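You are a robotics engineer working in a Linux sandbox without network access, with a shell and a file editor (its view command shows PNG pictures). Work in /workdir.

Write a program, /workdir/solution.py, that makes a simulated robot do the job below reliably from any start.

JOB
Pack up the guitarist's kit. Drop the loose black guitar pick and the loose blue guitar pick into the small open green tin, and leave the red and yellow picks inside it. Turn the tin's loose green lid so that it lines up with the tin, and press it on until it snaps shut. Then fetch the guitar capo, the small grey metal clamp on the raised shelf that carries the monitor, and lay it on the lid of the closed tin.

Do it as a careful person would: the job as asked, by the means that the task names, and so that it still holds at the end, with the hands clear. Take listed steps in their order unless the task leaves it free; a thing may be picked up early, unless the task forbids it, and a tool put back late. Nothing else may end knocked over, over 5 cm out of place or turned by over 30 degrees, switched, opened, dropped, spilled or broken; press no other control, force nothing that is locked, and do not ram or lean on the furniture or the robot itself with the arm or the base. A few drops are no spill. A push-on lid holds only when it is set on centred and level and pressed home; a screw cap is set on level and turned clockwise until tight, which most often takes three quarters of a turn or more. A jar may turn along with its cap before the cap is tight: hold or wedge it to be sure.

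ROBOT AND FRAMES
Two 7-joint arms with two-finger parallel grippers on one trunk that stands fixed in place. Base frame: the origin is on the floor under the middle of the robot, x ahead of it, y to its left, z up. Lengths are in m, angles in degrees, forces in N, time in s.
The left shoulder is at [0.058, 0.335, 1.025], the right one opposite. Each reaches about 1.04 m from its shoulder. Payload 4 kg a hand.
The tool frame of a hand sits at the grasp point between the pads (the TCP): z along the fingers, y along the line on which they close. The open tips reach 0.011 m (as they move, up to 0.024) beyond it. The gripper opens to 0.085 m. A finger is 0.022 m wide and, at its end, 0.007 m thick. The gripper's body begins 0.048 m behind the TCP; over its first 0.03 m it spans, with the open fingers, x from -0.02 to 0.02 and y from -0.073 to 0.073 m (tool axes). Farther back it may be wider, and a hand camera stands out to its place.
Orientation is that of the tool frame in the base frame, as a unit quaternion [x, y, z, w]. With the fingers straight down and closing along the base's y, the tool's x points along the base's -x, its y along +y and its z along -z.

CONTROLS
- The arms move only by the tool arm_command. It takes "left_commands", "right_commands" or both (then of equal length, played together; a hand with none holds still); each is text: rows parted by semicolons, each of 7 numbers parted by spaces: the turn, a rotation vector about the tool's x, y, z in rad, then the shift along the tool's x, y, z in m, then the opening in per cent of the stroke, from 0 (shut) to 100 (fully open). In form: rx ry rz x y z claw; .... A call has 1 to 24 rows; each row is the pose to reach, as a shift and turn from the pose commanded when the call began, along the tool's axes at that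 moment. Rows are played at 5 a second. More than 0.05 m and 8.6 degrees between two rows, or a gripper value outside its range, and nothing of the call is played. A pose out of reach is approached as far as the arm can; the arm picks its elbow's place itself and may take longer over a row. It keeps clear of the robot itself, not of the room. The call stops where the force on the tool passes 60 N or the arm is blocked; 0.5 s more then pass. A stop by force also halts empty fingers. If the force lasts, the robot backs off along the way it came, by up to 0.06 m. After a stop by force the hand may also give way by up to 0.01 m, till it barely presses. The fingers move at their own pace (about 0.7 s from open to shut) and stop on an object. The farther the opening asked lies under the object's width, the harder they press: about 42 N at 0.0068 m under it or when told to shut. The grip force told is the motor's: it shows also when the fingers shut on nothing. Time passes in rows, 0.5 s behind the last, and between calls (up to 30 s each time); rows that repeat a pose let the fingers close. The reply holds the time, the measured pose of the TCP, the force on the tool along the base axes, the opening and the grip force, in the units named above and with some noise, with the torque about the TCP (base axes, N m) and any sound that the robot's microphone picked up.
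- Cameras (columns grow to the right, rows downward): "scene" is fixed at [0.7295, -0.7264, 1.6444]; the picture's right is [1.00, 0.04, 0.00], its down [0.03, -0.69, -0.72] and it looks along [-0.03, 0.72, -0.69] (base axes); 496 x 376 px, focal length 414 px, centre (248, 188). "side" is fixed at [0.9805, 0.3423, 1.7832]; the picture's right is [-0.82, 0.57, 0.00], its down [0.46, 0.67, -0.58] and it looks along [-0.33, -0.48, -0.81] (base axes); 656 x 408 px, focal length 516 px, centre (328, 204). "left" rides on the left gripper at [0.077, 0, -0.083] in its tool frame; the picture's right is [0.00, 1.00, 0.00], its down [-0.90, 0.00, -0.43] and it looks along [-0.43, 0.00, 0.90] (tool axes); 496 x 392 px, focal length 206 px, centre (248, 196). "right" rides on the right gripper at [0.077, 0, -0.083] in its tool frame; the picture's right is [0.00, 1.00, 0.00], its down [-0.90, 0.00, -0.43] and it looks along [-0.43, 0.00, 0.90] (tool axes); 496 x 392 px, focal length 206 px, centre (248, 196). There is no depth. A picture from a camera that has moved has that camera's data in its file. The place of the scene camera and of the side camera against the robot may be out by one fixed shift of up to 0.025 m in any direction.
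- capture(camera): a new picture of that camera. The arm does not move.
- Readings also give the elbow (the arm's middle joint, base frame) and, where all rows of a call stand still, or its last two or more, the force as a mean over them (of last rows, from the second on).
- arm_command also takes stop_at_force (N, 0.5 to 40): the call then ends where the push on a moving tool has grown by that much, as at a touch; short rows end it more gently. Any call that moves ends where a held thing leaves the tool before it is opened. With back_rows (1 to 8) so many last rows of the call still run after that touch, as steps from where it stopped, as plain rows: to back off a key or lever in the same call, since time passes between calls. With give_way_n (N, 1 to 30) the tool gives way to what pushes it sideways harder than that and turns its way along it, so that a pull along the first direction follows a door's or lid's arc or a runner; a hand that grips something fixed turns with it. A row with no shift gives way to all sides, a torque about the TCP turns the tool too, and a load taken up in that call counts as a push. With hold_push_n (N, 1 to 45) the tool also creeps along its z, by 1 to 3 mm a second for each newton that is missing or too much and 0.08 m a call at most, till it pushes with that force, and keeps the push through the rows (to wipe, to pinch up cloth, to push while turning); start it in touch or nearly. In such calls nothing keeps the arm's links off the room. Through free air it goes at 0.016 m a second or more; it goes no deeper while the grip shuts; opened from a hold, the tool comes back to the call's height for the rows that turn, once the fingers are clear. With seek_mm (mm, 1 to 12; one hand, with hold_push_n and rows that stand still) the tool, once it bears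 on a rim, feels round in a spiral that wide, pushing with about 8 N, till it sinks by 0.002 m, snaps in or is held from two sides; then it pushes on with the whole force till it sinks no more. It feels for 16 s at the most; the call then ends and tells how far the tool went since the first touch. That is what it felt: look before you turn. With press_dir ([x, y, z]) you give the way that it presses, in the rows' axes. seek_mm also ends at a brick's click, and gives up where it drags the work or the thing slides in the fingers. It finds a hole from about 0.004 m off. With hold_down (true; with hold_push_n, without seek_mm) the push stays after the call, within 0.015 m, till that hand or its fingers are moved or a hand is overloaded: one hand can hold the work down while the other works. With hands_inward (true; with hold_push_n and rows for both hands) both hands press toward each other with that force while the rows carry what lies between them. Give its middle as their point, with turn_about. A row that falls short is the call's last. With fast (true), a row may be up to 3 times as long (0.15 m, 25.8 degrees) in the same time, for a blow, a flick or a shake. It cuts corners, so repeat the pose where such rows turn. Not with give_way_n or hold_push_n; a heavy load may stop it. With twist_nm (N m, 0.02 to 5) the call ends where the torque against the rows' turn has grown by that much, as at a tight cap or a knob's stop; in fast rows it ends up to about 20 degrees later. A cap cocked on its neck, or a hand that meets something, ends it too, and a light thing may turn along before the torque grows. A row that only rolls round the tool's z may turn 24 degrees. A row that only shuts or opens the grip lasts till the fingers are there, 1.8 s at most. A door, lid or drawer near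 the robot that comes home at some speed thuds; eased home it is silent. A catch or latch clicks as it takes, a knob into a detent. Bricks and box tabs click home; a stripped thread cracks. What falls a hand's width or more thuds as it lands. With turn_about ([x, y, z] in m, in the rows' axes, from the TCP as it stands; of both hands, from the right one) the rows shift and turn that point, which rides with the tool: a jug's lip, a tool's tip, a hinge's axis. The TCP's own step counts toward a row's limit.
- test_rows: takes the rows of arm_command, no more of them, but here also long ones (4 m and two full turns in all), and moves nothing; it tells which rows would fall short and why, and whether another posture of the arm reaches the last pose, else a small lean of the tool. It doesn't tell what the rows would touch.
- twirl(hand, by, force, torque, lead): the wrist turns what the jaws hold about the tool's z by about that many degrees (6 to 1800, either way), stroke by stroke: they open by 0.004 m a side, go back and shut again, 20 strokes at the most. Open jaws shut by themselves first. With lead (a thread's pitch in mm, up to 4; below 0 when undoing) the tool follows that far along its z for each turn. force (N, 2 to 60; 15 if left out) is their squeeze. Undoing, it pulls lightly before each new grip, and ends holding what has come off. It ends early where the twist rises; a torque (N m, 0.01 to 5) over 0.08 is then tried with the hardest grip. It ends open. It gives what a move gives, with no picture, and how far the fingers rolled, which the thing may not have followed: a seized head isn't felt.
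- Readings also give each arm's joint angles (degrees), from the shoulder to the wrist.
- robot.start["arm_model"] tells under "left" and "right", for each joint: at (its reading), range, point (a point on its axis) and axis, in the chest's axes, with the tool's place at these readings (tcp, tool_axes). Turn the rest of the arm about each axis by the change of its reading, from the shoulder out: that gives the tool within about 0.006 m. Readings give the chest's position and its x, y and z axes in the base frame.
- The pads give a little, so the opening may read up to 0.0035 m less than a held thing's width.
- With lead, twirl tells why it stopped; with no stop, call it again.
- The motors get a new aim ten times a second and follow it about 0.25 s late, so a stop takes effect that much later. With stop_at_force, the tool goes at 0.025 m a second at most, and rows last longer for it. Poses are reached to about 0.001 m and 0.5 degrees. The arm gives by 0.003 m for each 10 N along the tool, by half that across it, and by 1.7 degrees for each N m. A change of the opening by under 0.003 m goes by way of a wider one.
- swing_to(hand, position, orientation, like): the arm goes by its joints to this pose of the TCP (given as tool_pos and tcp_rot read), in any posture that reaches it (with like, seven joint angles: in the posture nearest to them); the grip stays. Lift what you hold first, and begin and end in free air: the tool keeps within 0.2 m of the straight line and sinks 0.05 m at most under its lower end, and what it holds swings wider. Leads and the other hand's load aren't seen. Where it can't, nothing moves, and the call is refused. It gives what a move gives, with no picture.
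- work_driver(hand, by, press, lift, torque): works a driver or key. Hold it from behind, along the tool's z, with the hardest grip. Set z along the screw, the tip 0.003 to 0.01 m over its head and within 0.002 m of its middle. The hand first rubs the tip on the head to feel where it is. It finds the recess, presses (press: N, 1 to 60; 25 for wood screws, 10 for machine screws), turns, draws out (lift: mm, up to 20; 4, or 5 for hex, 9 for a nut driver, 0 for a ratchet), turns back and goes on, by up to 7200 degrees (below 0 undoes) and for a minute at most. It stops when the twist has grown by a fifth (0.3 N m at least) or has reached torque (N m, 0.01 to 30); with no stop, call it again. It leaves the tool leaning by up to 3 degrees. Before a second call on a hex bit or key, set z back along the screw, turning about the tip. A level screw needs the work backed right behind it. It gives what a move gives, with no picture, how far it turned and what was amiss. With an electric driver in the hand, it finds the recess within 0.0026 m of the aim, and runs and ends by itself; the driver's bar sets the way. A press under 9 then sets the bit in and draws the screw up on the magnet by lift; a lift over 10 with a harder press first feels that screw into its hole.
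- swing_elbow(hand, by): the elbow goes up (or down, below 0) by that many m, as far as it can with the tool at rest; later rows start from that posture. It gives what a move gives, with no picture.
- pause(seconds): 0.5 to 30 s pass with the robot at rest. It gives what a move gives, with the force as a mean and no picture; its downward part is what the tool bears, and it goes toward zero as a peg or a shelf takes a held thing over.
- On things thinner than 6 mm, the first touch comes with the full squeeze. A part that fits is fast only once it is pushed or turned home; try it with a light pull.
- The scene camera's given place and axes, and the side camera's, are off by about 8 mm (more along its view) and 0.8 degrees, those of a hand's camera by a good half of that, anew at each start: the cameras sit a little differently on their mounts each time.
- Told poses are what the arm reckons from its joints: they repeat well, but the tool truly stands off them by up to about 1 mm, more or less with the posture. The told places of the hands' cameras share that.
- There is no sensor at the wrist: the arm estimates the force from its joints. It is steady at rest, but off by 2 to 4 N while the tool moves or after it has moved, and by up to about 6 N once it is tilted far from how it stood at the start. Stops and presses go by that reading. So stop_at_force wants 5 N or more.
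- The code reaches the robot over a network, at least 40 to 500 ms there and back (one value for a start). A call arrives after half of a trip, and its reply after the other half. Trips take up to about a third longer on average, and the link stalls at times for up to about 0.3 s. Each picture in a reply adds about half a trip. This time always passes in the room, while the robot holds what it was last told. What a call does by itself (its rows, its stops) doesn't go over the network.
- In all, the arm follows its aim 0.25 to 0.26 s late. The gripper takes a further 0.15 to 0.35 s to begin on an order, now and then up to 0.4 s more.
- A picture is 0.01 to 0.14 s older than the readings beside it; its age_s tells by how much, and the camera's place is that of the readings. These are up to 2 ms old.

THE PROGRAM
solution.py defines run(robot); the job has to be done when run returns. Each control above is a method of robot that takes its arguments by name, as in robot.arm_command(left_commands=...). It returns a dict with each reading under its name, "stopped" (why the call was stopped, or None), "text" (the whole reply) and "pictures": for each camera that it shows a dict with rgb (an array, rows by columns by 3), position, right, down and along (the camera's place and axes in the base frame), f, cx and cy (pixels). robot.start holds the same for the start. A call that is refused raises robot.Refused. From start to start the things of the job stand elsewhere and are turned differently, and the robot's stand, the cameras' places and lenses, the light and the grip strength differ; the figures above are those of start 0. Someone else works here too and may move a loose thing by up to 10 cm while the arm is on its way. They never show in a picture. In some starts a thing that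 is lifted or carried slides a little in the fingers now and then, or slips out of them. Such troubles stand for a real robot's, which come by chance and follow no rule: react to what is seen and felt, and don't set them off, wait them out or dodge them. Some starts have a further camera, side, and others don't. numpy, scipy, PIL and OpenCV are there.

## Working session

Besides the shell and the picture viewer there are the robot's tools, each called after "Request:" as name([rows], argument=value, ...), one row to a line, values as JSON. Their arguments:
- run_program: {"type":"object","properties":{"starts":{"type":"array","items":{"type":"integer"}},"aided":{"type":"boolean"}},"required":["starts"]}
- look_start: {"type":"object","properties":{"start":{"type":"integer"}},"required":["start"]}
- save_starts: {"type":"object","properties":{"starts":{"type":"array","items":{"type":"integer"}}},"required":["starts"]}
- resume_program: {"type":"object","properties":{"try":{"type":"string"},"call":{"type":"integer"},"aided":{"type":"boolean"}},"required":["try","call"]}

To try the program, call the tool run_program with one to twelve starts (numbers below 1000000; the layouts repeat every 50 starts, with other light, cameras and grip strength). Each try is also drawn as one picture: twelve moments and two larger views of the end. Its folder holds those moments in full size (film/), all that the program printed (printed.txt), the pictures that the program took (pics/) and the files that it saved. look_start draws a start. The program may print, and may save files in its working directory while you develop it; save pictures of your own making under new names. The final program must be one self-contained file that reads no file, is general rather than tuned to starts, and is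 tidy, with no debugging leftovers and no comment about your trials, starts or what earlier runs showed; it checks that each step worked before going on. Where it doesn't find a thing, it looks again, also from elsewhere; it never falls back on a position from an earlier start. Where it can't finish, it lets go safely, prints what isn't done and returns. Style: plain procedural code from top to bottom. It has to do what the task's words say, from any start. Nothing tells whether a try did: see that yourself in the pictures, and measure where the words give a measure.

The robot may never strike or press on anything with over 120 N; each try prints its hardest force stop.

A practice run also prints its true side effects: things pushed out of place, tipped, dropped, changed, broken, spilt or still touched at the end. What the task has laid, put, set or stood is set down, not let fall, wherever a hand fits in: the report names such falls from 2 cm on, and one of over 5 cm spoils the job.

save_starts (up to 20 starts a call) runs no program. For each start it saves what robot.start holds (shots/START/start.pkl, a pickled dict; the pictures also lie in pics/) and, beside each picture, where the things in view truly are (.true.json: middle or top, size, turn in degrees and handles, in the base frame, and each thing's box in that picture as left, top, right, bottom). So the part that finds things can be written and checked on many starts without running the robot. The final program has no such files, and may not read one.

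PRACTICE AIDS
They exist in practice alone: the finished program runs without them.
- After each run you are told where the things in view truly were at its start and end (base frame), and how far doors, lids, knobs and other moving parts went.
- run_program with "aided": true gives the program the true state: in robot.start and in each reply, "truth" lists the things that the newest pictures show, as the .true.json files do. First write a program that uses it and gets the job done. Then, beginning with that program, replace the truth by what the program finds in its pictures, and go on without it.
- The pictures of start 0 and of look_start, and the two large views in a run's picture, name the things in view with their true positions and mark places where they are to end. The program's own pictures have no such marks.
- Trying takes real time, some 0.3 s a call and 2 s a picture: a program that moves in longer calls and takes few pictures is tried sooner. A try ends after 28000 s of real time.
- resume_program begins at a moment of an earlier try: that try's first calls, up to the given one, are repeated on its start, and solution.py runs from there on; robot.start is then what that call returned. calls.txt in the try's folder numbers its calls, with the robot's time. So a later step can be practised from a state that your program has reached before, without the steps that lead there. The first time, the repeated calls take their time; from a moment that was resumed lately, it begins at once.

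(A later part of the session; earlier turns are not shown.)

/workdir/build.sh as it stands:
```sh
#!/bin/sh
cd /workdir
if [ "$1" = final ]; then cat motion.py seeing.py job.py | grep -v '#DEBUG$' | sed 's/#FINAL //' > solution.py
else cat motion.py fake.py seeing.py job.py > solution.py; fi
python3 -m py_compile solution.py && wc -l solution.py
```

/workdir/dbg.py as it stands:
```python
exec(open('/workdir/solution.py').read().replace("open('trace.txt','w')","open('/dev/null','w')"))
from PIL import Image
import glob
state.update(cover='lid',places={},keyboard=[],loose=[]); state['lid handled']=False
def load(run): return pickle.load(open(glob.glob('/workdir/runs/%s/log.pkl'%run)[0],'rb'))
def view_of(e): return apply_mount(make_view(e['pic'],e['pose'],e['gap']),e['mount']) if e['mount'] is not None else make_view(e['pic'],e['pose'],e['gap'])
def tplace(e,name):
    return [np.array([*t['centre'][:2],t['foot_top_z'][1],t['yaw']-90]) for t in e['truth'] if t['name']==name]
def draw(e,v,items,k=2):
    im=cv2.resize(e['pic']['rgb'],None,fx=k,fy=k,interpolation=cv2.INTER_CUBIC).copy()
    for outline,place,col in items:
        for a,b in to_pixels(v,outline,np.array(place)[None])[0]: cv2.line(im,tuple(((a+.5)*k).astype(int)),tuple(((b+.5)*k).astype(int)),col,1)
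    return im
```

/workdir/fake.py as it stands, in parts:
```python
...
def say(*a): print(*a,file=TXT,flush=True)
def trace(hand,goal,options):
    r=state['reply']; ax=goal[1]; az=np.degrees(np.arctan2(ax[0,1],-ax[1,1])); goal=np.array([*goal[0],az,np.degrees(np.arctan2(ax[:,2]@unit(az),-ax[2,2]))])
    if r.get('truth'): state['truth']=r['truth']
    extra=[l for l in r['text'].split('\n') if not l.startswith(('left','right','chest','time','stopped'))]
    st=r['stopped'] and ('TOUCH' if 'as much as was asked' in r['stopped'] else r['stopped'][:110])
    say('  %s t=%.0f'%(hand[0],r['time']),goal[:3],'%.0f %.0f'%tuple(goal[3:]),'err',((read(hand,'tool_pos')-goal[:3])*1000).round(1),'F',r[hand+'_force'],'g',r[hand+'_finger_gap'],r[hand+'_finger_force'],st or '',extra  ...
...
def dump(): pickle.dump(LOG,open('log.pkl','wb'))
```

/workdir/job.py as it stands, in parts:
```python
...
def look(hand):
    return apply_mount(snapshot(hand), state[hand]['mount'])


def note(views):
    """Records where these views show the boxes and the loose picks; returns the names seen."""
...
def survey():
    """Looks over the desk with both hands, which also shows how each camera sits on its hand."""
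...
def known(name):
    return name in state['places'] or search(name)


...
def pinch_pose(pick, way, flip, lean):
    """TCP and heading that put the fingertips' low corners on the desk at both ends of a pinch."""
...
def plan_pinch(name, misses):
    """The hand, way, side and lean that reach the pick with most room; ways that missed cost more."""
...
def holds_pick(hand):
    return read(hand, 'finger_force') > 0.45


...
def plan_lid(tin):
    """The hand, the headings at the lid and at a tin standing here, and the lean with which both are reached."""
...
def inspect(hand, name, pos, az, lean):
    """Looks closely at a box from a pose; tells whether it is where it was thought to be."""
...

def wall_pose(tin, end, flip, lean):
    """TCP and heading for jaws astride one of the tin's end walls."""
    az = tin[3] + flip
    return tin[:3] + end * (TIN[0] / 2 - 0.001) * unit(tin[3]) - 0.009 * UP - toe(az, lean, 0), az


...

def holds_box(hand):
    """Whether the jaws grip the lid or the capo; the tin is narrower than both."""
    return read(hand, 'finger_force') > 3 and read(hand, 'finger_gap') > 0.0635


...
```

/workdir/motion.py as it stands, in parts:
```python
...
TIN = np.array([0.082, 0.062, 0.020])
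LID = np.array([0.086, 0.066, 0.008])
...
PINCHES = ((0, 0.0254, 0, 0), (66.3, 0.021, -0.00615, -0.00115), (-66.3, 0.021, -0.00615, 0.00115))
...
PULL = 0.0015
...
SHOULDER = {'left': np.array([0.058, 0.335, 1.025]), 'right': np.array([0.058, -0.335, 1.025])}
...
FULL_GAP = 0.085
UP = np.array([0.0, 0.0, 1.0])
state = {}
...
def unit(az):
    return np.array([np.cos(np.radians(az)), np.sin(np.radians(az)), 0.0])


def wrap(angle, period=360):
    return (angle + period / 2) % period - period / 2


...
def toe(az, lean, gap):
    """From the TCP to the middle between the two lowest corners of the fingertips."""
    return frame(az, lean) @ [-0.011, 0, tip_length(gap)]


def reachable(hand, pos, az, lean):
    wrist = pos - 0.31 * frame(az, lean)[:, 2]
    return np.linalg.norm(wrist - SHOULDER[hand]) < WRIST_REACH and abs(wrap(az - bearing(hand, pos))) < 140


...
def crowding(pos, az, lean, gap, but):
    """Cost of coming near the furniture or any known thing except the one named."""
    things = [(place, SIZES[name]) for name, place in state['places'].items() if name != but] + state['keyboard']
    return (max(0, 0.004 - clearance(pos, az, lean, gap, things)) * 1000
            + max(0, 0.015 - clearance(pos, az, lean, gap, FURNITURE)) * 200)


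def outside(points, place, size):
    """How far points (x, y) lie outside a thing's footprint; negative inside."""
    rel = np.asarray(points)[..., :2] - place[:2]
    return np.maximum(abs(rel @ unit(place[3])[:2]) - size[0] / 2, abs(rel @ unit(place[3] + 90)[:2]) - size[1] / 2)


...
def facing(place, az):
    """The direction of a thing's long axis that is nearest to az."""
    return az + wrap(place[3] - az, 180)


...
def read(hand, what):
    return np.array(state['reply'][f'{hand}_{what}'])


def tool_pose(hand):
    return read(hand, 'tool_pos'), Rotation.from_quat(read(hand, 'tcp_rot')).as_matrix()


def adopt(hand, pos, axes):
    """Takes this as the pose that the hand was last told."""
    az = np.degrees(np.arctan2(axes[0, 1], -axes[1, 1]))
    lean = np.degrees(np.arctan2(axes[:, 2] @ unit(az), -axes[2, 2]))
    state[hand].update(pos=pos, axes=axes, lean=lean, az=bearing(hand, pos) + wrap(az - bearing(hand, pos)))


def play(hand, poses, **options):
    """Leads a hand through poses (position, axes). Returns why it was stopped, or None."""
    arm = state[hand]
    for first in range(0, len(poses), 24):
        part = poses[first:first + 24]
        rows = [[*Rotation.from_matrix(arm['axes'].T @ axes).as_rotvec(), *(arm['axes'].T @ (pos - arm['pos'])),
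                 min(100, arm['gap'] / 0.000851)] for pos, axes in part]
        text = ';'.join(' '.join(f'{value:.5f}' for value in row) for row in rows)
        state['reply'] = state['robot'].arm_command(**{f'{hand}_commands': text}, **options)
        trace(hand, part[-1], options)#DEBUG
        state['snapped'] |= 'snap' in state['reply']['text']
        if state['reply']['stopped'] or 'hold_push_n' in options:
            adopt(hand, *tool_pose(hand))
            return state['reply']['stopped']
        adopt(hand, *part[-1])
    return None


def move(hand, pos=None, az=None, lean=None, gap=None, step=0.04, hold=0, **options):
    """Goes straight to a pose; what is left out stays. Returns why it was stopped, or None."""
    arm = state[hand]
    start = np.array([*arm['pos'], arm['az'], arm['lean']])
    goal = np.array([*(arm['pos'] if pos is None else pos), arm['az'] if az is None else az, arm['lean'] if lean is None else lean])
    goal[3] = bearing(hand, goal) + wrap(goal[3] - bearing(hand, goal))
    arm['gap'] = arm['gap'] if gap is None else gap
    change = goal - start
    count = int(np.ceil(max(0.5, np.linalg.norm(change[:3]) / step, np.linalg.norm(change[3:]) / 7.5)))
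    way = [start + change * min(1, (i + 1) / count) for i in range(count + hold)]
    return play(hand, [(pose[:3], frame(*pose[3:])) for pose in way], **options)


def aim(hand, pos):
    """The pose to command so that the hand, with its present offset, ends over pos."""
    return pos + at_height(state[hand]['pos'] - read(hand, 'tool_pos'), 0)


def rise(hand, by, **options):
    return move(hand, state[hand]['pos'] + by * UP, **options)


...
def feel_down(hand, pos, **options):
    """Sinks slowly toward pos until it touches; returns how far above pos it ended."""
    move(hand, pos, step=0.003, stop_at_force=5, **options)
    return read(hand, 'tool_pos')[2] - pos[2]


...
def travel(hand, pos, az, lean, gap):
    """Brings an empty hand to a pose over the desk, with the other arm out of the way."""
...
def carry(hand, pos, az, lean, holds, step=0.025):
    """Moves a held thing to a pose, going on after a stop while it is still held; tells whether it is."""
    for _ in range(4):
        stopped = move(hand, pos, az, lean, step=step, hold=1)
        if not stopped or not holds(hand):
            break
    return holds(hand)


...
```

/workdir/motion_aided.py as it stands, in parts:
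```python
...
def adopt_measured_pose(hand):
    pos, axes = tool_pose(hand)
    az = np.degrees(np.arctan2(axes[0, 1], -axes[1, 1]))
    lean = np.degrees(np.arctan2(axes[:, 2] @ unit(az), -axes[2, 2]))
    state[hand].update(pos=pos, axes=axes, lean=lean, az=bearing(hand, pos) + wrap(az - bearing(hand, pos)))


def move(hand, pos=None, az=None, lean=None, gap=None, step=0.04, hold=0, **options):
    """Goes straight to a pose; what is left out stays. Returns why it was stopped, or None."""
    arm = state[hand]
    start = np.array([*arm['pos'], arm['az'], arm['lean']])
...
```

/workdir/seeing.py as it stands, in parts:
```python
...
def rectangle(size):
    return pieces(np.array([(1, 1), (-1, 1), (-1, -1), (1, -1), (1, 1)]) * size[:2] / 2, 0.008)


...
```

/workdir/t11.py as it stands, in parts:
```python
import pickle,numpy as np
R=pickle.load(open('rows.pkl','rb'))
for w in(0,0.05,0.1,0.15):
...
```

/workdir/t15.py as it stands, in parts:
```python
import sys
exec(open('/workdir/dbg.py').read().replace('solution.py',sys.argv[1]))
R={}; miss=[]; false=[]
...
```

```bash
cd /workdir; grep -A200 -m1 'CARRIED' runs/021_start62/trace.txt | grep -B5 -E 'PINCH' | grep -v '^--' | cut -c1-125 | head -24; grep MOUNT runs/021_start62/trace.txt;  grep -A200 -m1 'CARRIED' runs/021_start60/trace.txt | grep -B5 -E 'PINCH' | grep -v '^--' | cut -c1-125 | head -30
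```

```text
   saw blue [  0.7981  -0.0635   0.8212 -30.25  ] off [0.1 0.5] z 0.2 turn 0.8 tilt 0
  r t=91 [ 0.799  -0.0647  0.8606] 60 23 err [-0.3  1.3  2.3] F [0.2, -0.6, 0.0] g 0.0323 0.1   {'stop_at_force': 8}
  r t=94 [ 0.799  -0.0647  0.8406] 60 23 err [-0.4  1.5  4.8] F [-0.9, -0.9, 4.3] g 0.0323 0.3   {'stop_at_force': 5}
  r t=96 [ 0.799  -0.0647  0.8391] 60 23 err [-0.4  2.5  6.9] F [0.8, -1.7, 6.5] g 0.0225 0.2   
  r t=98 [ 0.799  -0.0647  0.8491] 60 23 err [-1.   1.9  1.8] F [0.7, -0.8, 0.9] g 0.0235 0.0   
PINCH blue ('right', 0, 90, 23) False
   saw blue [  0.8002  -0.0677   0.8212 -38.625 ] off [0.2 0.3] z 0.2 turn 0.4 tilt 0
  r t=104 [ 0.7995 -0.0705  0.8606] 51 29 err [-0.8  1.3  1.5] F [1.2, -0.4, 0.5] g 0.0323 0.1   {'stop_at_force': 8}
  r t=106 [ 0.7995 -0.0705  0.8406] 51 29 err [-0.2  2.1  4.8] F [-0.9, -2.3, 3.6] g 0.0323 0.2   {'stop_at_force': 5}
  r t=108 [ 0.7995 -0.0705  0.8391] 51 29 err [0.2 2.5 6.8] F [-0.7, -1.3, 5.4] g 0.0225 0.1   
  r t=110 [ 0.7995 -0.0705  0.8491] 51 29 err [-0.8  1.6  2. ] F [0.4, -0.7, -0.7] g 0.0225 0.0   
PINCH blue ('right', 0, 90, 29) False
   saw blue [  0.801   -0.074    0.8212 -49.75  ] off [-0.  0.] z 0.2 turn 0.2 tilt 0
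  r t=121 [ 0.8018 -0.0751  0.8606] 40 23 err [-0.5  1.7  1.7] F [0.8, -0.6, 0.9] g 0.0323 0.3   {'stop_at_force': 8}
  r t=123 [ 0.8018 -0.0751  0.8406] 40 23 err [-0.5  1.9  4.9] F [-1.2, -2.0, 3.3] g 0.0323 0.0   {'stop_at_force': 5}
  r t=125 [ 0.8018 -0.0751  0.8391] 40 23 err [-0.3  3.2  6.7] F [-1.9, -0.9, 6.4] g 0.0229 1.1   
  r t=127 [ 0.8018 -0.0751  0.8491] 40 23 err [-0.6  1.2  2. ] F [1.1, -0.6, -0.2] g 0.0244 0.0   
PINCH blue ('right', 0, 90, 23) False
   saw blue [  0.8004  -0.0752   0.8212 -54.75  ] off [ 0.4 -0.2] z 0.2 turn 0.2 tilt 0
  r t=133 [ 0.8016 -0.077   0.8606] 35 23 err [-0.7  1.4  2.5] F [0.6, 0.5, 0.6] g 0.0323 0.0   {'stop_at_force': 8}
  r t=135 [ 0.8016 -0.077   0.8406] 35 23 err [-0.3  2.   4.5] F [0.3, -0.8, 1.9] g 0.0323 0.0 TOUCH  {'stop_at_force': 5}
  r t=137 [ 0.8013 -0.075   0.8436] 36 23 err [ 0.5 -0.2  2.1] F [0.1, -1.0, 3.6] g 0.0244 2.7   
  r t=138 [ 0.8013 -0.075   0.8536] 36 23 err [-0.6 -0.5  0. ] F [0.3, -1.1, -0.5] g 0.0235 0.1   
PINCH blue ('right', 0, 90, 23) False
MOUNT left [-0.0016 -0.0005 -0.0035 -0.15  ]
MOUNT right [ 0.0004 -0.0018 -0.0036  0.025 ]
   saw blue [  0.7744  -0.0107   0.8212 102.75  ] off [0.4 0.3] z 0.2 turn 0.8 tilt 0
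  r t=82 [ 0.7747 -0.0111  0.8606] 13 23 err [-0.1  0.6 -0.6] F [0.8, -0.4, 0.6] g 0.0323 0.1   {'stop_at_force': 8}
  r t=84 [ 0.7747 -0.0111  0.8406] 13 23 err [0.  0.6 3.9] F [-0.8, -1.1, 4.2] g 0.0328 1.0   {'stop_at_force': 5}
  r t=86 [ 0.7747 -0.0111  0.8391] 13 23 err [0.6 0.3 6.1] F [0.7, 0.2, 7.0] g 0.0248 5.1   
  r t=88 [ 0.7747 -0.0111  0.8491] 13 23 err [-0.7  0.6 -0.9] F [1.9, 0.8, 0.0] g 0.0269 0.0 stopped in row 3 (right hand): t
PINCH blue ('right', 0, -90, 23) False
   saw blue [  0.7732  -0.0106   0.8212 103.625 ] off [1.2 0.4] z 0.2 turn -0.4 tilt 0
  r t=93 [ 0.7737 -0.0104  0.8606] 14 23 err [ 0.3 -0.7 -0.3] F [1.3, -0.2, -1.6] g 0.0323 0.1   {'stop_at_force': 8}
  r t=96 [ 0.7737 -0.0104  0.8406] 14 23 err [ 0.4 -0.4  4. ] F [-0.1, -0.8, 0.8] g 0.0323 0.4 TOUCH  {'stop_at_force': 5}
  r t=97 [ 0.7741 -0.0108  0.8431] 13 23 err [0.8 0.3 3.1] F [1.4, -1.1, 3.3] g 0.0208 3.1   
  r t=98 [ 0.7741 -0.0108  0.8531] 13 23 err [-0.1  0.6 -6.9] F [0.7, -1.0, -0.2] g 0.0231 0.1 stopped in row 1 (right hand):
PINCH blue ('right', 0, -90, 23) False
   saw blue [  0.7717  -0.01     0.8212 106.    ] off [ 0.7 -0. ] z 0.2 turn 1.0 tilt 0
  l t=113 [ 0.7711 -0.0087  0.8606] 16 29 err [-0.9 -1.9  0.9] F [3.8, -1.1, -0.5] g 0.0323 0.0   {'stop_at_force': 8}
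  l t=115 [ 0.7711 -0.0087  0.8406] 16 29 err [-0.6 -2.   5.2] F [0.3, 0.4, 3.6] g 0.0328 1.2   {'stop_at_force': 5}
  l t=117 [ 0.7711 -0.0087  0.8391] 16 29 err [ 0.2 -1.5  7.1] F [2.0, 1.2, 4.4] g 0.0248 1.6   
  l t=119 [ 0.7711 -0.0087  0.8491] 16 29 err [-0.8 -2.   1.2] F [2.5, -0.9, -1.6] g 0.0239 0.1   
PINCH blue ('left', 0, -90, 29) False
   saw blue [  0.7704  -0.0102   0.8212 107.125 ] off [ 0.4 -0.2] z 0.2 turn 1.1 tilt 0
  l t=124 [ 0.7691 -0.0086  0.8606] 17 29 err [-1.  -1.4  1.2] F [2.1, -0.6, 0.3] g 0.0319 0.0   {'stop_at_force': 8}
  l t=127 [ 0.7691 -0.0086  0.8406] 17 29 err [-0.4 -2.3  5.1] F [1.4, -0.7, 2.2] g 0.0319 0.0   {'stop_at_force': 5}
  l t=130 [ 0.7691 -0.0086  0.8391] 17 29 err [-1.1 -3.3  8.4] F [1.6, -1.2, 0.6] g 0.0231 0.1 stopped in row 3 (left hand): 
  l t=131 [ 0.768  -0.0119  0.8575] 17 29 err [ 0.4 -0.1 -0.2] F [2.6, -0.4, -2.2] g 0.0231 0.0   
PINCH blue ('left', 0, -90, 29) False
   saw blue [  0.7686  -0.0013   0.8212 105.875 ] off [0.6 0.7] z 0.2 turn -0.1 tilt 0
  r t=150 [ 0.7686 -0.0001  0.8606] 16 23 err [ 0.5 -0.4 -0.9] F [0.9, -1.0, -0.6] g 0.0323 0.0   {'stop_at_force': 8}
  r t=152 [ 0.7686 -0.0001  0.8406] 16 23 err [ 0.1 -1.3  3.9] F [1.3, -0.3, -1.2] g 0.0323 0.7 TOUCH  {'stop_at_force': 5}
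  r t=154 [ 0.7687 -0.0014  0.843 ] 16 23 err [0.4 0.3 2.1] F [-0.2, -1.0, 1.5] g 0.0248 4.3   
  r t=156 [ 0.7687 -0.0014  0.853 ] 16 23 err [-0.1  0.4 -0.4] F [0.3, 0.1, -1.2] g 0.0248 4.3   
PINCH blue ('right', 0, -90, 23) True
```

```bash
cd /workdir; cat > t16.py <<'E'
exec(open('/workdir/dbg.py').read())
import re,sys
num=r'[-+]?\d*\.?\d+(?:e-?\d+)?'
rows=[]
for d in sorted(sum([glob.glob('runs/%s'%p) for p in sys.argv[1:]],[])):
    L=open(d+'/trace.txt').read().split('\n')
    for i,l in enumerate(L):
        if not l.startswith('PINCH'): continue
        name=l.split()[1]; hand,way,flip,lean=eval(l[l.index('('):l.index(')')+1]); ok=l.endswith('True')
        k=max(j for j in range(i) if L[j].startswith('   saw '+name))
        pick=np.array([float(x) for x in re.findall(num,L[k].split(']')[0])]); off=[float(x) for x in re.findall(num,L[k].split('off')[1])] if 'off' in L[k] else [0]*4
        def parse(s):
            n=[float(x) for x in re.findall(num,s.split('stopped')[0].split('{')[0])]; return np.array(n[1:4])+np.array(n[6:9])/1000,n[9:12],n[12],n[13]
        touch,close,lift=parse(L[i-3]),parse(L[i-2]),parse(L[i-1])
        pos,az=pinch_pose(pick,way,flip,lean)
        nxt=[j for j in range(i,len(L)) if L[j].startswith('   saw '+name)]
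        after=np.array([float(x) for x in re.findall(num,L[nxt[0]].split(']')[0])]) if nxt and not ok else pick
        a=unit(az)
        rows.append((d[5:8]+d[14:],hand[0],way,flip,lean,ok,(touch[0]-pos)@a*1000,(close[0]-pos)@a*1000,(close[0]-pos)@unit(az+90)*1000,-np.array(off[:2])@a[:2],'TOUCH' in L[i-3],close[1][2],close[2]*1000,close[3],(after-pick)[:3]@a*1000,(after-pick)[:3]@unit(az+90)*1000,wrap(after[3]-pick[3])*np.sign(flip)))
pickle.dump(rows,open('rows.pkl','wb'))
print('run h way flip lean ok | ahead@touch ahead@close left trueAhead | stop Fz gap grip | moved ahead left turn')
for r in rows:
    if not r[5]: print('%s %s %d %3d %d %d | %4.1f %4.1f %4.1f %4.1f | %d %4.1f %4.1f %4.1f | %5.1f %5.1f %5.1f'%r)
A=np.array([r[6:14] for r in rows if r[5]],float); print(len(A),len(rows),'ok mean',A.mean(0).round(1),'sd',A.std(0).round(1))
for key in (4,2,10):
    print({k:(sum(r[5] for r in rows if r[key]==k),sum(1 for r in rows if r[key]==k)) for k in sorted({r[key] for r in rows})})
E
python3 t16.py '01[78]*' '02*'
```

```text
run h way flip lean ok | ahead@touch ahead@close left trueAhead | stop Fz gap grip | moved ahead left turn
01853 r 1 -90 23 0 | -0.1  0.2  0.8 -0.8 | 1  3.8 20.5  2.4 |  -0.7  -0.1   0.1
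01853 l 0  90 17 0 |  0.1  0.2 -0.6 -1.8 | 1  3.7 23.2  0.1 |  -2.1  -1.9  -5.9
01853 l 0  90 17 0 |  0.5  0.9 -0.5 -2.4 | 1  3.1 24.4 11.2 |  -4.6  -4.6  -8.1
01854 l 0  90 17 0 |  0.1  1.1 -0.2 -1.3 | 1 -0.2 23.6  0.1 |   1.4  11.3  -0.1
02054 l 0 -90 17 0 |  0.1  0.5  0.5 -1.9 | 1  2.8 24.8  3.2 |  -1.0   1.7  -1.5
02057 l 0  90 17 0 |  0.1  0.2  0.6 -0.9 | 1  1.4 25.0  6.0 |  -0.0   0.8  -0.6
02057 l 0  90 17 0 |  0.0  0.8 -0.3 -0.3 | 1  4.2 24.0 27.8 |   0.8   3.2  -0.5
02058 l 0  90 17 0 |  0.2  1.6  0.4 -0.8 | 1  2.3 24.4  2.8 |  -2.3  -1.2   0.2
02060 r 0  90 23 0 |  0.6  1.5  0.1 -1.4 | 0  6.4 22.9  1.9 |  -7.2  -2.1  -6.2
02088 r 0  90 17 0 |  0.1  0.5 -0.4 -0.9 | 1  2.0 24.8  2.5 |  -0.6   0.2  -0.9
02088 l 0 -90 17 0 | -0.6  0.3  0.6  1.1 | 0  2.0 23.5  2.5 |   1.7   1.3   3.1
02154 l 0 -90 17 0 | -0.1  0.7  0.5 -1.6 | 1  2.1 24.5  2.6 |  -1.3   1.0   0.5
02154 l 0 -90 17 0 |  0.2  1.2 -1.0 -1.3 | 1 -1.2 25.1  1.3 |  -1.8  -4.1  -8.9
02154 l 0  90 17 0 |  0.4  0.4  0.7 -1.5 | 1  1.4 23.9 25.7 |   1.2  -7.5  -3.8
02160 r 0 -90 23 0 | -0.1  0.5 -0.3 -0.5 | 0  7.0 24.8  5.1 |  -1.1   0.4  -0.9
02160 r 0 -90 23 0 |  0.4  1.3 -0.3 -1.3 | 1  3.3 20.8  3.1 |  -1.3   0.9  -2.4
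02160 l 0 -90 29 0 |  0.7  1.6 -0.1 -0.7 | 0  4.4 24.8  1.6 |  -1.3   0.2  -1.1
02160 l 0 -90 29 0 |  0.2 -0.7 -0.9 -0.3 | 0  0.6 23.1  0.1 |   1.2   8.7   0.2
02162 r 0  90 23 0 |  0.1  1.0  0.2 -0.5 | 0  6.5 22.5  0.2 |  -2.6  -3.9  -8.4
02162 r 0  90 29 0 |  1.0  1.5  0.2 -0.4 | 0  5.4 22.5  0.1 |  -3.8  -4.3 -11.0
02162 r 0  90 23 0 |  0.4  1.4  1.3  0.0 | 0  6.4 22.9  1.1 |  -1.2  -0.5  -5.0
02162 r 0  90 23 0 |  0.5  0.8 -0.8 -0.2 | 1  3.6 24.4  2.7 |  -0.1  -0.7  -1.6
02162 l 2  90 29 0 |  0.5  1.1  0.0 -0.8 | 1  3.0 18.5  0.2 |  -0.6   1.9   1.2
02162 l 2  90 29 0 |  0.2  0.7 -1.2 -0.5 | 1  2.0 19.5  0.7 |   0.0  -1.2  -3.5
02162 r 0  90 23 0 |  1.0  1.5 -0.4 -0.6 | 0  5.1 23.5  0.3 |  -4.2  -3.8  -5.6
02162 r 2  90 35 0 | -0.9  0.4  0.6 -0.1 | 0  2.4 18.9  0.1 |   1.7   8.5  -2.8
02165 r 0 -90 17 0 |  0.3  0.8  0.3 -1.5 | 1  5.0 24.5  2.3 |  -1.1   1.4  -2.0
53 80 ok mean [-0.1  0.4 -0.  -0.8  0.9  3.7 24.8  3.9] sd [0.3 0.4 0.4 0.8 0.3 1.4 0.8 1.4]
{17: (39, 52), 23: (6, 14), 29: (1, 6), 35: (2, 3), 42: (3, 3), 49: (2, 2)}
{0: (51, 74), 1: (2, 3), 2: (0, 3)}
{False: (4, 14), True: (49, 66)}
```

```bash
cd /workdir; python3 - <<'E'
s=open('motion.py').read()
s=s.replace('''        if state['reply']['stopped'] or 'hold_push_n' in options:
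            adopt(hand, *tool_pose(hand))
            return state['reply']['stopped']
        adopt(hand, *part[-1])
    return None
''','''        pos, axes = tool_pose(hand)
        astray = np.linalg.norm(pos - part[-1][0]) > 0.012 or np.linalg.norm(axes - part[-1][1]) > 0.1
        if state['reply']['stopped'] or astray or 'hold_push_n' in options:
            if astray and not state['reply']['stopped']: say('ASTRAY')#DEBUG
            adopt(hand, pos, axes)
            return False
        adopt(hand, *part[-1])
    return True
''')
s=s.replace('"""Leads a hand through poses (position, axes). Returns why it was stopped, or None."""','"""Leads a hand through poses (position, axes); tells whether it got to the last one."""')
s=s.replace('"""Goes straight to a pose; what is left out stays. Returns why it was stopped, or None."""','"""Goes straight to a pose, of which what is left out stays; tells whether it got there."""')
s=s.replace('''        stopped = move(hand, pos, az, lean, step=step, hold=1)
        if not stopped or not holds(hand):
''','''        if move(hand, pos, az, lean, step=step, hold=1) or not holds(hand):
''')
open('motion.py','w').write(s)
j=open('job.py').read()
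old=j[j.index("def wall_pose"):j.index("def holds_box")]
new='''def wall_pose(tin, side, flip, lean):
    """TCP and heading for jaws astride the end wall that lies on this side of the tin."""
    side = facing(tin, side)
    return tin[:3] + (TIN[0] / 2 - 0.001) * unit(side) - 0.009 * UP - toe(side + flip, lean, 0), side + flip


def turned(tin, turn):
    return tin + [-abs(turn) * PULL, 0, 0, turn]


def plan_turning():
    """The least turn that brings the tin's long axis within reach, and the grip on an end wall for it."""
    tin, options = state['places']['tin'], []
    for turn in (sign * size for size in range(7, 23, 3) for sign in (1, -1)):
        if abs(state['turned'] + turn) > 23 or not plan_lid(turned(tin, turn - np.copysign(4, turn))):
            continue
        goal = turned(tin, turn)
        edge = goal[:2] + rectangle(TIN)[:, 0] @ np.array([unit(goal[3])[:2], unit(goal[3] + 90)[:2]])
        overlap = sum(max(0, 0.003 - outside(edge, *box).min()) for box in state['keyboard'] + [(state['places']['lid'], LID)])
        for hand, side, flip, lean in itertools.product(SHOULDER, tin[3] + [0, 180], (90, -90), range(20, 56, 5)):
            pos, az = wall_pose(tin, side, flip, lean)
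            if reachable(hand, pos + 0.04 * UP, az, lean) and reachable(hand, *wall_pose(goal, side, flip, lean), lean):
                cost = abs(turn) / 10 + lean / 60 + 100 * overlap + crowding(pos, az, lean, 0.02, 'tin')
                options.append((cost, turn, hand, side, flip, lean))
    return min(options)[1:] if options else None


def turn_tin(turn, hand, side, flip, lean):
    """Slides the tin round on the desk by its wall."""
    pos, az = wall_pose(state['places']['tin'], side, flip, lean)
    if not inspect(hand, 'tin', pos + 0.04 * UP, az, lean):
        return
    tin = state['places']['tin']
    pos, az = wall_pose(tin, side, flip, lean)
    pos = aim(hand, pos)
    move(hand, pos + 0.03 * UP, az, gap=0.02, hold=2)
    if feel_down(hand, pos) < 0.004:
        move(hand, gap=0, hold=2)
        move(hand, *wall_pose(turned(tin, turn), side, flip, lean), step=0.003, stop_at_force=10)
        move(hand, gap=0.016, hold=2)
    rise(hand, 0.04)
    inspect(hand, 'tin', state[hand]['pos'], state[hand]['az'], lean)
    state['turned'] += wrap(state['places'].get('tin', tin)[3] - tin[3], 180)


'''.replace("tin[3] + [0, 180]","(tin[3], tin[3] + 180)")
j=j.replace(old,new)
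open('job.py','w').write(j)
E
cat > e11.py <<'E'

def run(robot):
    state.update(robot=robot, reply=robot.start, places={}, keyboard=[], loose=['black', 'blue'], cover='lid', snapped=False, turned=0)
    state['lid handled'] = False
    for hand in SHOULDER:
        state[hand] = {'gap': FULL_GAP, 'parked': False}
        adopt(hand, *tool_pose(hand))
    survey()
    rng=np.random.default_rng(int(abs(robot.start['left_tool_pos'][0])*1e4)); out=[]
    for name in ('black','blue'):
      for trial in range(26):
        if not known(name) or state['places'][name][0]<0.508: break
        plan=plan_pinch(name,[])
        if plan is None: break
        hand,way,flip,lean=plan; width=PINCHES[way][1]
        pos,az=pinch_pose(state['places'][name],way,flip,lean)
        travel(hand,pos+0.03*UP,az,lean,0.05)
        if name not in note([look(hand)]): del state['places'][name]; continue
        pick=state['places'][name]
        back=rng.choice([0,1,2,3]); sq=rng.choice([1.4,1.8,2.3]); push=rng.choice([0.5,1.5,3])
        pos,az=pinch_pose(pick,way,flip,lean); pos=aim(hand,pos)-back/1000*unit(az)
        move(hand,pos+0.015*UP,az,gap=width+0.007,stop_at_force=8)
        feel_down(hand,pos-0.009*UP); st=bool(state['reply']['stopped'])
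        rise(hand,-push/1000,gap=width-sq/1000,hold=2)
        low=state[hand]['pos']
        rise(hand,0.01,step=0.004); ok=holds_pick(hand); f=float(read(hand,'finger_force')); kept=False
        if ok:
            p=state[hand]['pos']
            kept=carry(hand,p+0.022*UP,az+20,lean,holds_pick,0.01) and carry(hand,p,az,lean,holds_pick,0.025)
            if kept: move(hand,low+0.003*UP,step=0.004)
        move(hand,gap=width+0.007,hold=1)
        out.append((hand,way,lean,back,sq,push,st,ok,kept,f))
    pickle.dump(out,open('out.pkl','wb')); dump()
E
./build.sh; cat motion.py fake.py seeing.py job.py e11.py > solution.py
```

```text
1159 solution.py
```

Request:
run_program(starts=[62,60,54,57,88,53])

```text
start 62: the program ran to its end; ended at 789 s after 467 calls; force stops 0; side effects: none; picture: runs/022_start62/film.png
truly, at the start (base frame, m): guitar pick middle [0.629, 0.037, 0.821], turned -67.0 degrees; pick tin middle [0.808, 0.072, 0.83], turned -103.0 degrees; guitar pick middle [0.798, -0.064, 0.821], turned 59.0 degrees; guitar capo middle [0.988, -0.308, 0.987], turned -93.0 degrees; tin lid middle [0.63, 0.2, 0.824], turned -90.0 degrees
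truly, at the end (base frame, m): guitar pick middle [0.626, 0.027, 0.821], turned -17.0 degrees; pick tin middle [0.808, 0.072, 0.83], turned -103.0 degrees; guitar pick middle [0.798, -0.103, 0.821], turned -62.0 degrees; guitar capo middle [0.988, -0.308, 0.987], turned -93.0 degrees; tin lid middle [0.63, 0.2, 0.824], turned -90.0 degrees; escape key middle [0.792, -0.129, 0.827], slid to -0.0 (shut 0.0, open 0.002); grave key middle [0.773, -0.125, 0.827], slid to -0.0 (shut 0.0, open 0.002); one key middle [0.774, -0.143, 0.827], slid to -0.0 (shut 0.0, open 0.002); function one key middle [0.792, -0.152, 0.827], slid to -0.0 (shut 0.0, open 0.002); tab key middle [0.755, -0.13, 0.827], slid to -0.0 (shut 0.0, open 0.002); two key middle [0.774, -0.162, 0.827], slid to -0.0 (shut 0.0, open 0.002); letter q key middle [0.756, -0.153, 0.827], slid to -0.0 (shut 0.0, open 0.002); caps key middle [0.737, -0.133, 0.827], slid to -0.0 (shut 0.0, open 0.002); function three key middle [0.793, -0.189, 0.827], slid to -0.0 (shut 0.0, open 0.002); shift key middle [0.719, -0.138, 0.827], slid to -0.0 (shut 0.0, open 0.002); ctrl key middle [0.7, -0.131, 0.827], slid to -0.0 (shut 0.0, open 0.002)
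truly, parts that move: keypad zero key slides from 0 (shut) to 2 (open) mm: -0 at the start, -0 to -0 on the way, -0 at the end; second ctrl key slides from 0 (shut) to 2 (open) mm: -0 at the start, -0 to -0 on the way, -0 at the end; pop filter turns from 0 (shut) to -60 (open) degrees: -0 at the start, -0 to -0 on the way, -0 at the end; keypad enter key slides from 0 (shut) to 2 (open) mm: -0 at the start, -0 to -0 on the way, -0 at the end; menu key slides from 0 (shut) to 2 (open) mm: -0 at the start, -0 to -0 on the way, -0 at the end; second shift key slides from 0 (shut) to 2 (open) mm: -0 at the start, -0 to -0 on the way, -0 at the end; second alt key slides from 0 (shut) to 2 (open) mm: -0 at the start, -0 to -0 on the way, -0 at the end; input load knob turns from 0 (shut) to 270 (open) degrees: 190 at the start, 190 to 190 on the way, 190 at the end

start 60: the program ran to its end; ended at 926 s after 493 calls; force stops 0; side effects: none; picture: runs/022_start60/film.png
truly, at the start (base frame, m): guitar pick middle [0.813, -0.067, 0.821], turned 39.0 degrees; pick tin middle [0.557, 0.021, 0.83], turned 97.0 degrees; guitar pick middle [0.774, -0.011, 0.821], turned -168.0 degrees; guitar capo middle [0.988, -0.308, 0.987], turned -93.0 degrees; tin lid middle [0.63, 0.2, 0.824], turned -90.0 degrees; guitar pick middle [0.538, 0.02, 0.825], turned -173.0 degrees; guitar pick middle [0.574, 0.025, 0.825], turned -173.0 degrees; alt key middle [0.71, -0.177, 0.827], slid to -0.0 (shut 0.0, open 0.002); fn key middle [0.71, -0.154, 0.827], slid to -0.0 (shut 0.0, open 0.002); ctrl key middle [0.71, -0.128, 0.827], slid to -0.0 (shut 0.0, open 0.002); space key middle [0.71, -0.243, 0.827], slid to -0.0 (shut 0.0, open 0.002); letter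 x key middle [0.728, -0.183, 0.827], slid to -0.0 (shut 0.0, open 0.002); letter z key middle [0.728, -0.165, 0.827], slid to -0.0 (shut 0.0, open 0.002); letter c key middle [0.728, -0.202, 0.827], slid to -0.0 (shut 0.0, open 0.002); letter v key middle [0.728, -0.22, 0.827], slid to -0.0 (shut 0.0, open 0.002)
truly, at the end (base frame, m): guitar pick middle [0.81, -0.067, 0.833], turned 42.0 degrees; pick tin middle [0.557, 0.021, 0.83], turned 97.0 degrees; guitar pick middle [0.761, 0.0, 0.821], turned -145.0 degrees; guitar capo middle [0.988, -0.308, 0.987], turned -93.0 degrees; tin lid middle [0.63, 0.2, 0.824], turned -90.0 degrees; grave key middle [0.783, -0.124, 0.827], slid to -0.0 (shut 0.0, open 0.002); tab key middle [0.765, -0.128, 0.827], slid to -0.0 (shut 0.0, open 0.002); caps key middle [0.747, -0.131, 0.827], slid to -0.0 (shut 0.0, open 0.002); escape key middle [0.801, -0.128, 0.827], slid to -0.0 (shut 0.0, open 0.002); ctrl key middle [0.71, -0.128, 0.827], slid to -0.0 (shut 0.0, open 0.002); shift key middle [0.728, -0.135, 0.827], slid to -0.0 (shut 0.0, open 0.002); one key middle [0.783, -0.142, 0.827], slid to -0.0 (shut 0.0, open 0.002); letter q key middle [0.765, -0.151, 0.827], slid to -0.0 (shut 0.0, open 0.002); function one key middle [0.801, -0.151, 0.827], slid to -0.0 (shut 0.0, open 0.002); letter a key middle [0.747, -0.156, 0.827], slid to -0.0 (shut 0.0, open 0.002); two key middle [0.783, -0.161, 0.827], slid to -0.0 (shut 0.0, open 0.002)
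truly, parts that move: alt key slides from 0 (shut) to 2 (open) mm: -0 at the start, -0 to -0 on the way, -0 at the end; fn key slides from 0 (shut) to 2 (open) mm: -0 at the start, -0 to -0 on the way, -0 at the end; ctrl key slides from 0 (shut) to 2 (open) mm: -0 at the start, -0 to -0 on the way, -0 at the end; space key slides from 0 (shut) to 2 (open) mm: -0 at the start, -0 to -0 on the way, -0 at the end; letter x key slides from 0 (shut) to 2 (open) mm: -0 at the start, -0 to -0 on the way, -0 at the end; letter z key slides from 0 (shut) to 2 (open) mm: -0 at the start, -0 to -0 on the way, -0 at the end; letter c key slides from 0 (shut) to 2 (open) mm: -0 at the start, -0 to -0 on the way, -0 at the end; letter v key slides from 0 (shut) to 2 (open) mm: -0 at the start, -0 to -0 on the way, -0 at the end

start 54: the program ran to its end; ended at 724 s after 511 calls; force stops 0; side effects: none; picture: runs/022_start54/film.png
truly, at the start (base frame, m): guitar pick middle [0.593, -0.007, 0.821], turned 127.0 degrees; pick tin middle [0.766, 0.043, 0.83], turned 180.0 degrees; guitar pick middle [0.581, 0.055, 0.821], turned -40.0 degrees; guitar capo middle [0.988, -0.258, 0.987], turned -93.0 degrees; tin lid middle [0.63, 0.25, 0.824], turned -90.0 degrees
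truly, at the end (base frame, m): guitar pick middle [0.608, 0.021, 0.821], turned 135.0 degrees; pick tin middle [0.766, 0.043, 0.83], turned 180.0 degrees; guitar pick middle [0.571, 0.041, 0.821], turned 3.0 degrees; guitar capo middle [0.988, -0.258, 0.987], turned -93.0 degrees; tin lid middle [0.63, 0.25, 0.824], turned -90.0 degrees; ctrl key middle [0.71, -0.078, 0.827], slid to -0.0 (shut 0.0, open 0.002); guitar pick middle [0.764, 0.024, 0.825], turned -90.0 degrees; guitar pick middle [0.764, 0.06, 0.825], turned -90.0 degrees; fn key middle [0.71, -0.104, 0.827], slid to -0.0 (shut 0.0, open 0.002); shift key middle [0.728, -0.085, 0.827], slid to -0.0 (shut 0.0, open 0.002); caps key middle [0.747, -0.081, 0.827], slid to -0.0 (shut 0.0, open 0.002); alt key middle [0.71, -0.127, 0.827], slid to -0.0 (shut 0.0, open 0.002); letter z key middle [0.728, -0.115, 0.827], slid to -0.0 (shut 0.0, open 0.002); tab key middle [0.765, -0.078, 0.827], slid to -0.0 (shut 0.0, open 0.002); letter a key middle [0.747, -0.106, 0.827], slid to -0.0 (shut 0.0, open 0.002); letter x key middle [0.728, -0.133, 0.827], slid to -0.0 (shut 0.0, open 0.002)
truly, parts that move: pop filter turns from 0 (shut) to -60 (open) degrees: -0 at the start, -0 to -0 on the way, -0 at the end; keypad dot key slides from 0 (shut) to 2 (open) mm: -0 at the start, -0 to -0 on the way, -0 at the end; keypad zero key slides from 0 (shut) to 2 (open) mm: -0 at the start, -0 to -0 on the way, -0 at the end; forward arrow key slides from 0 (shut) to 2 (open) mm: -0 at the start, -0 to -0 on the way, -0 at the end; down arrow key slides from 0 (shut) to 2 (open) mm: -0 at the start, -0 to -0 on the way, -0 at the end; keypad enter key slides from 0 (shut) to 2 (open) mm: -0 at the start, -0 to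 -0 on the way, -0 at the end; back arrow key slides from 0 (shut) to 2 (open) mm: -0 at the start, -0 to -0 on the way, -0 at the end; keypad three key slides from 0 (shut) to 2 (open) mm: -0 at the start, -0 to -0 on the way, -0 at the end

start 57: the program ran to its end; ended at 685 s after 467 calls; force stops 0; side effects: none; picture: runs/022_start57/film.png
truly, at the start (base frame, m): guitar pick middle [0.763, 0.049, 0.821], turned -61.0 degrees; pick tin middle [0.663, 0.051, 0.83], turned 29.0 degrees; guitar pick middle [0.514, 0.121, 0.821], turned -16.0 degrees; guitar capo middle [0.988, -0.258, 0.987], turned -93.0 degrees; tin lid middle [0.63, 0.25, 0.824], turned -90.0 degrees
truly, at the end (base frame, m): guitar pick middle [0.775, 0.063, 0.821], turned -56.0 degrees; pick tin middle [0.663, 0.051, 0.83], turned 29.0 degrees; guitar pick middle [0.516, 0.105, 0.821], turned 8.0 degrees; guitar capo middle [0.988, -0.258, 0.987], turned -93.0 degrees; tin lid middle [0.63, 0.25, 0.824], turned -90.0 degrees; guitar pick middle [0.655, 0.068, 0.825], turned 119.0 degrees; guitar pick middle [0.673, 0.037, 0.825], turned 119.0 degrees; ctrl key middle [0.71, -0.078, 0.827], slid to -0.0 (shut 0.0, open 0.002); shift key middle [0.728, -0.085, 0.827], slid to -0.0 (shut 0.0, open 0.002); fn key middle [0.71, -0.104, 0.827], slid to -0.0 (shut 0.0, open 0.002); caps key middle [0.747, -0.081, 0.827], slid to -0.0 (shut 0.0, open 0.002); alt key middle [0.71, -0.127, 0.827], slid to -0.0 (shut 0.0, open 0.002); letter z key middle [0.728, -0.115, 0.827], slid to -0.0 (shut 0.0, open 0.002); tab key middle [0.765, -0.078, 0.827], slid to -0.0 (shut 0.0, open 0.002); letter a key middle [0.747, -0.106, 0.827], slid to -0.0 (shut 0.0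, open 0.002); letter x key middle [0.728, -0.133, 0.827], slid to -0.0 (shut 0.0, open 0.002)
truly, parts that move: pop filter turns from 0 (shut) to -60 (open) degrees: -0 at the start, -0 to -0 on the way, -0 at the end; keypad dot key slides from 0 (shut) to 2 (open) mm: -0 at the start, -0 to -0 on the way, -0 at the end; keypad zero key slides from 0 (shut) to 2 (open) mm: -0 at the start, -0 to -0 on the way, -0 at the end; forward arrow key slides from 0 (shut) to 2 (open) mm: -0 at the start, -0 to -0 on the way, -0 at the end; down arrow key slides from 0 (shut) to 2 (open) mm: -0 at the start, -0 to -0 on the way, -0 at the end; keypad enter key slides from 0 (shut) to 2 (open) mm: -0 at the start, -0 to -0 on the way, -0 at the end; back arrow key slides from 0 (shut) to 2 (open) mm: -0 at the start, -0 to -0 on the way, -0 at the end; keypad three key slides from 0 (shut) to 2 (open) mm: -0 at the start, -0 to -0 on the way, -0 at the end

start 88: the program ran to its end; ended at 702 s after 469 calls; force stops 0; side effects: none; picture: runs/022_start88/film.png
truly, at the start (base frame, m): guitar pick middle [0.646, -0.024, 0.821], turned 84.0 degrees; pick tin middle [0.809, -0.03, 0.83], turned -176.0 degrees; guitar pick middle [0.869, 0.281, 0.821], turned 162.0 degrees; guitar capo middle [0.988, -0.308, 0.987], turned -93.0 degrees; tin lid middle [0.63, 0.2, 0.824], turned -90.0 degrees
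truly, at the end (base frame, m): guitar pick middle [0.667, -0.038, 0.821], turned 83.0 degrees; pick tin middle [0.809, -0.03, 0.83], turned -176.0 degrees; guitar pick middle [0.885, 0.308, 0.821], turned 161.0 degrees; guitar capo middle [0.988, -0.308, 0.987], turned -93.0 degrees; tin lid middle [0.63, 0.2, 0.824], turned -90.0 degrees; phase switch middle [0.938, 0.317, 0.839], turned to -0.0 degrees (shut 0.0, open 44.0); input load knob middle [0.939, 0.275, 0.876], turned to 190.0 degrees (shut 0.0, open 270.0); pad switch middle [0.938, 0.351, 0.839], turned to -0.0 degrees (shut 0.0, open 44.0); low cut knob middle [0.939, 0.246, 0.847], turned to 68.0 degrees (shut 0.0, open 270.0); bass knob middle [0.939, 0.217, 0.876], turned to 135.0 degrees (shut 0.0, open 270.0); phantom power button middle [0.946, 0.248, 0.921], slid to -0.0 (shut 0.0, open 0.002); interface power button middle [0.946, 0.368, 0.928], slid to -0.0 (shut 0.0, open 0.002); input one button middle [0.946, 0.257, 0.939], slid to -0.0 (shut 0.0, open 0.002); test tone button middle [0.946, 0.226, 0.921], slid to -0.0 (shut 0.0, open 0.002); input two button middle [0.946, 0.238, 0.939], slid to -0.0 (shut 0.0, open 0.002); treble knob middle [0.939, 0.188, 0.847], turned to 175.0 degrees (shut 0.0, open 270.0)
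truly, parts that move: forward arrow key slides from 0 (shut) to 2 (open) mm: -0 at the start, -0 to -0 on the way, -0 at the end; keypad zero key slides from 0 (shut) to 2 (open) mm: -0 at the start, -0 to -0 on the way, -0 at the end; down arrow key slides from 0 (shut) to 2 (open) mm: -0 at the start, -0 to -0 on the way, -0 at the end; back arrow key slides from 0 (shut) to 2 (open) mm: -0 at the start, -0 to -0 on the way, -0 at the end; keypad dot key slides from 0 (shut) to 2 (open) mm: -0 at the start, -0 to -0 on the way, -0 at the end; second ctrl key slides from 0 (shut) to 2 (open) mm: -0 at the start, -0 to -0 on the way, -0 at the end; second fn key slides from 0 (shut) to 2 (open) mm: -0 at the start, -0 to -0 on the way, -0 at the end; pop filter turns from 0 (shut) to -60 (open) degrees: -0 at the start, -0 to -0 on the way, -0 at the end

start 53: the program ran to its end; ended at 660 s after 479 calls; force stops 0; side effects: none; picture: runs/022_start53/film.png
truly, at the start (base frame, m): guitar pick middle [0.754, 0.016, 0.821], turned -174.0 degrees; pick tin middle [0.737, -0.06, 0.83], turned 130.0 degrees; guitar pick middle [0.657, 0.281, 0.821], turned 22.0 degrees; guitar capo middle [0.988, -0.358, 0.987], turned -93.0 degrees; tin lid middle [0.63, 0.15, 0.824], turned -90.0 degrees
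truly, at the end (base frame, m): guitar pick middle [0.684, -0.004, 0.821], turned -60.0 degrees; pick tin middle [0.737, -0.06, 0.83], turned 130.0 degrees; guitar pick middle [0.677, 0.257, 0.821], turned 41.0 degrees; guitar capo middle [0.988, -0.358, 0.987], turned -93.0 degrees; tin lid middle [0.63, 0.15, 0.824], turned -90.0 degrees; instant print middle [0.825, 0.422, 0.981], turned -86.0 degrees; input load knob middle [0.939, 0.225, 0.876], turned to 190.0 degrees (shut 0.0, open 270.0); low cut knob middle [0.939, 0.196, 0.847], turned to 68.0 degrees (shut 0.0, open 270.0); bass knob middle [0.939, 0.167, 0.876], turned to 135.0 degrees (shut 0.0, open 270.0); treble knob middle [0.939, 0.138, 0.847], turned to 175.0 degrees (shut 0.0, open 270.0); round cover cap middle [0.913, 0.096, 0.821], turned -90.0 degrees; threshold knob middle [0.939, 0.109, 0.876], turned to 150.0 degrees (shut 0.0, open 270.0); instant print middle [0.915, 0.42, 0.981], turned -92.0 degrees; adapter drawer middle [0.888, 0.492, 0.887], slid to 0.0 (shut 0.0, open 0.165); ratio knob middle [0.939, 0.08, 0.847], turned to 170.0 degrees (shut 0.0, open 270.0); guitar pick middle [0.749, -0.048, 0.825], turned -140.0 degrees
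truly, parts that move: back arrow key slides from 0 (shut) to 2 (open) mm: -0 at the start, -0 to -0 on the way, -0 at the end; second ctrl key slides from 0 (shut) to 2 (open) mm: -0 at the start, -0 to -0 on the way, -0 at the end; down arrow key slides from 0 (shut) to 2 (open) mm: -0 at the start, -0 to -0 on the way, -0 at the end; forward arrow key slides from 0 (shut) to 2 (open) mm: -0 at the start, -0 to -0 on the way, -0 at the end; second fn key slides from 0 (shut) to 2 (open) mm: -0 at the start, -0 to -0 on the way, -0 at the end; menu key slides from 0 (shut) to 2 (open) mm: -0 at the start, -0 to -0 on the way, -0 at the end; keypad zero key slides from 0 (shut) to 2 (open) mm: -0 at the start, -0 to -0 on the way, -0 at the end; second alt key slides from 0 (shut) to 2 (open) mm: -0 at the start, -0 to -0 on the way, -0 at the end
```

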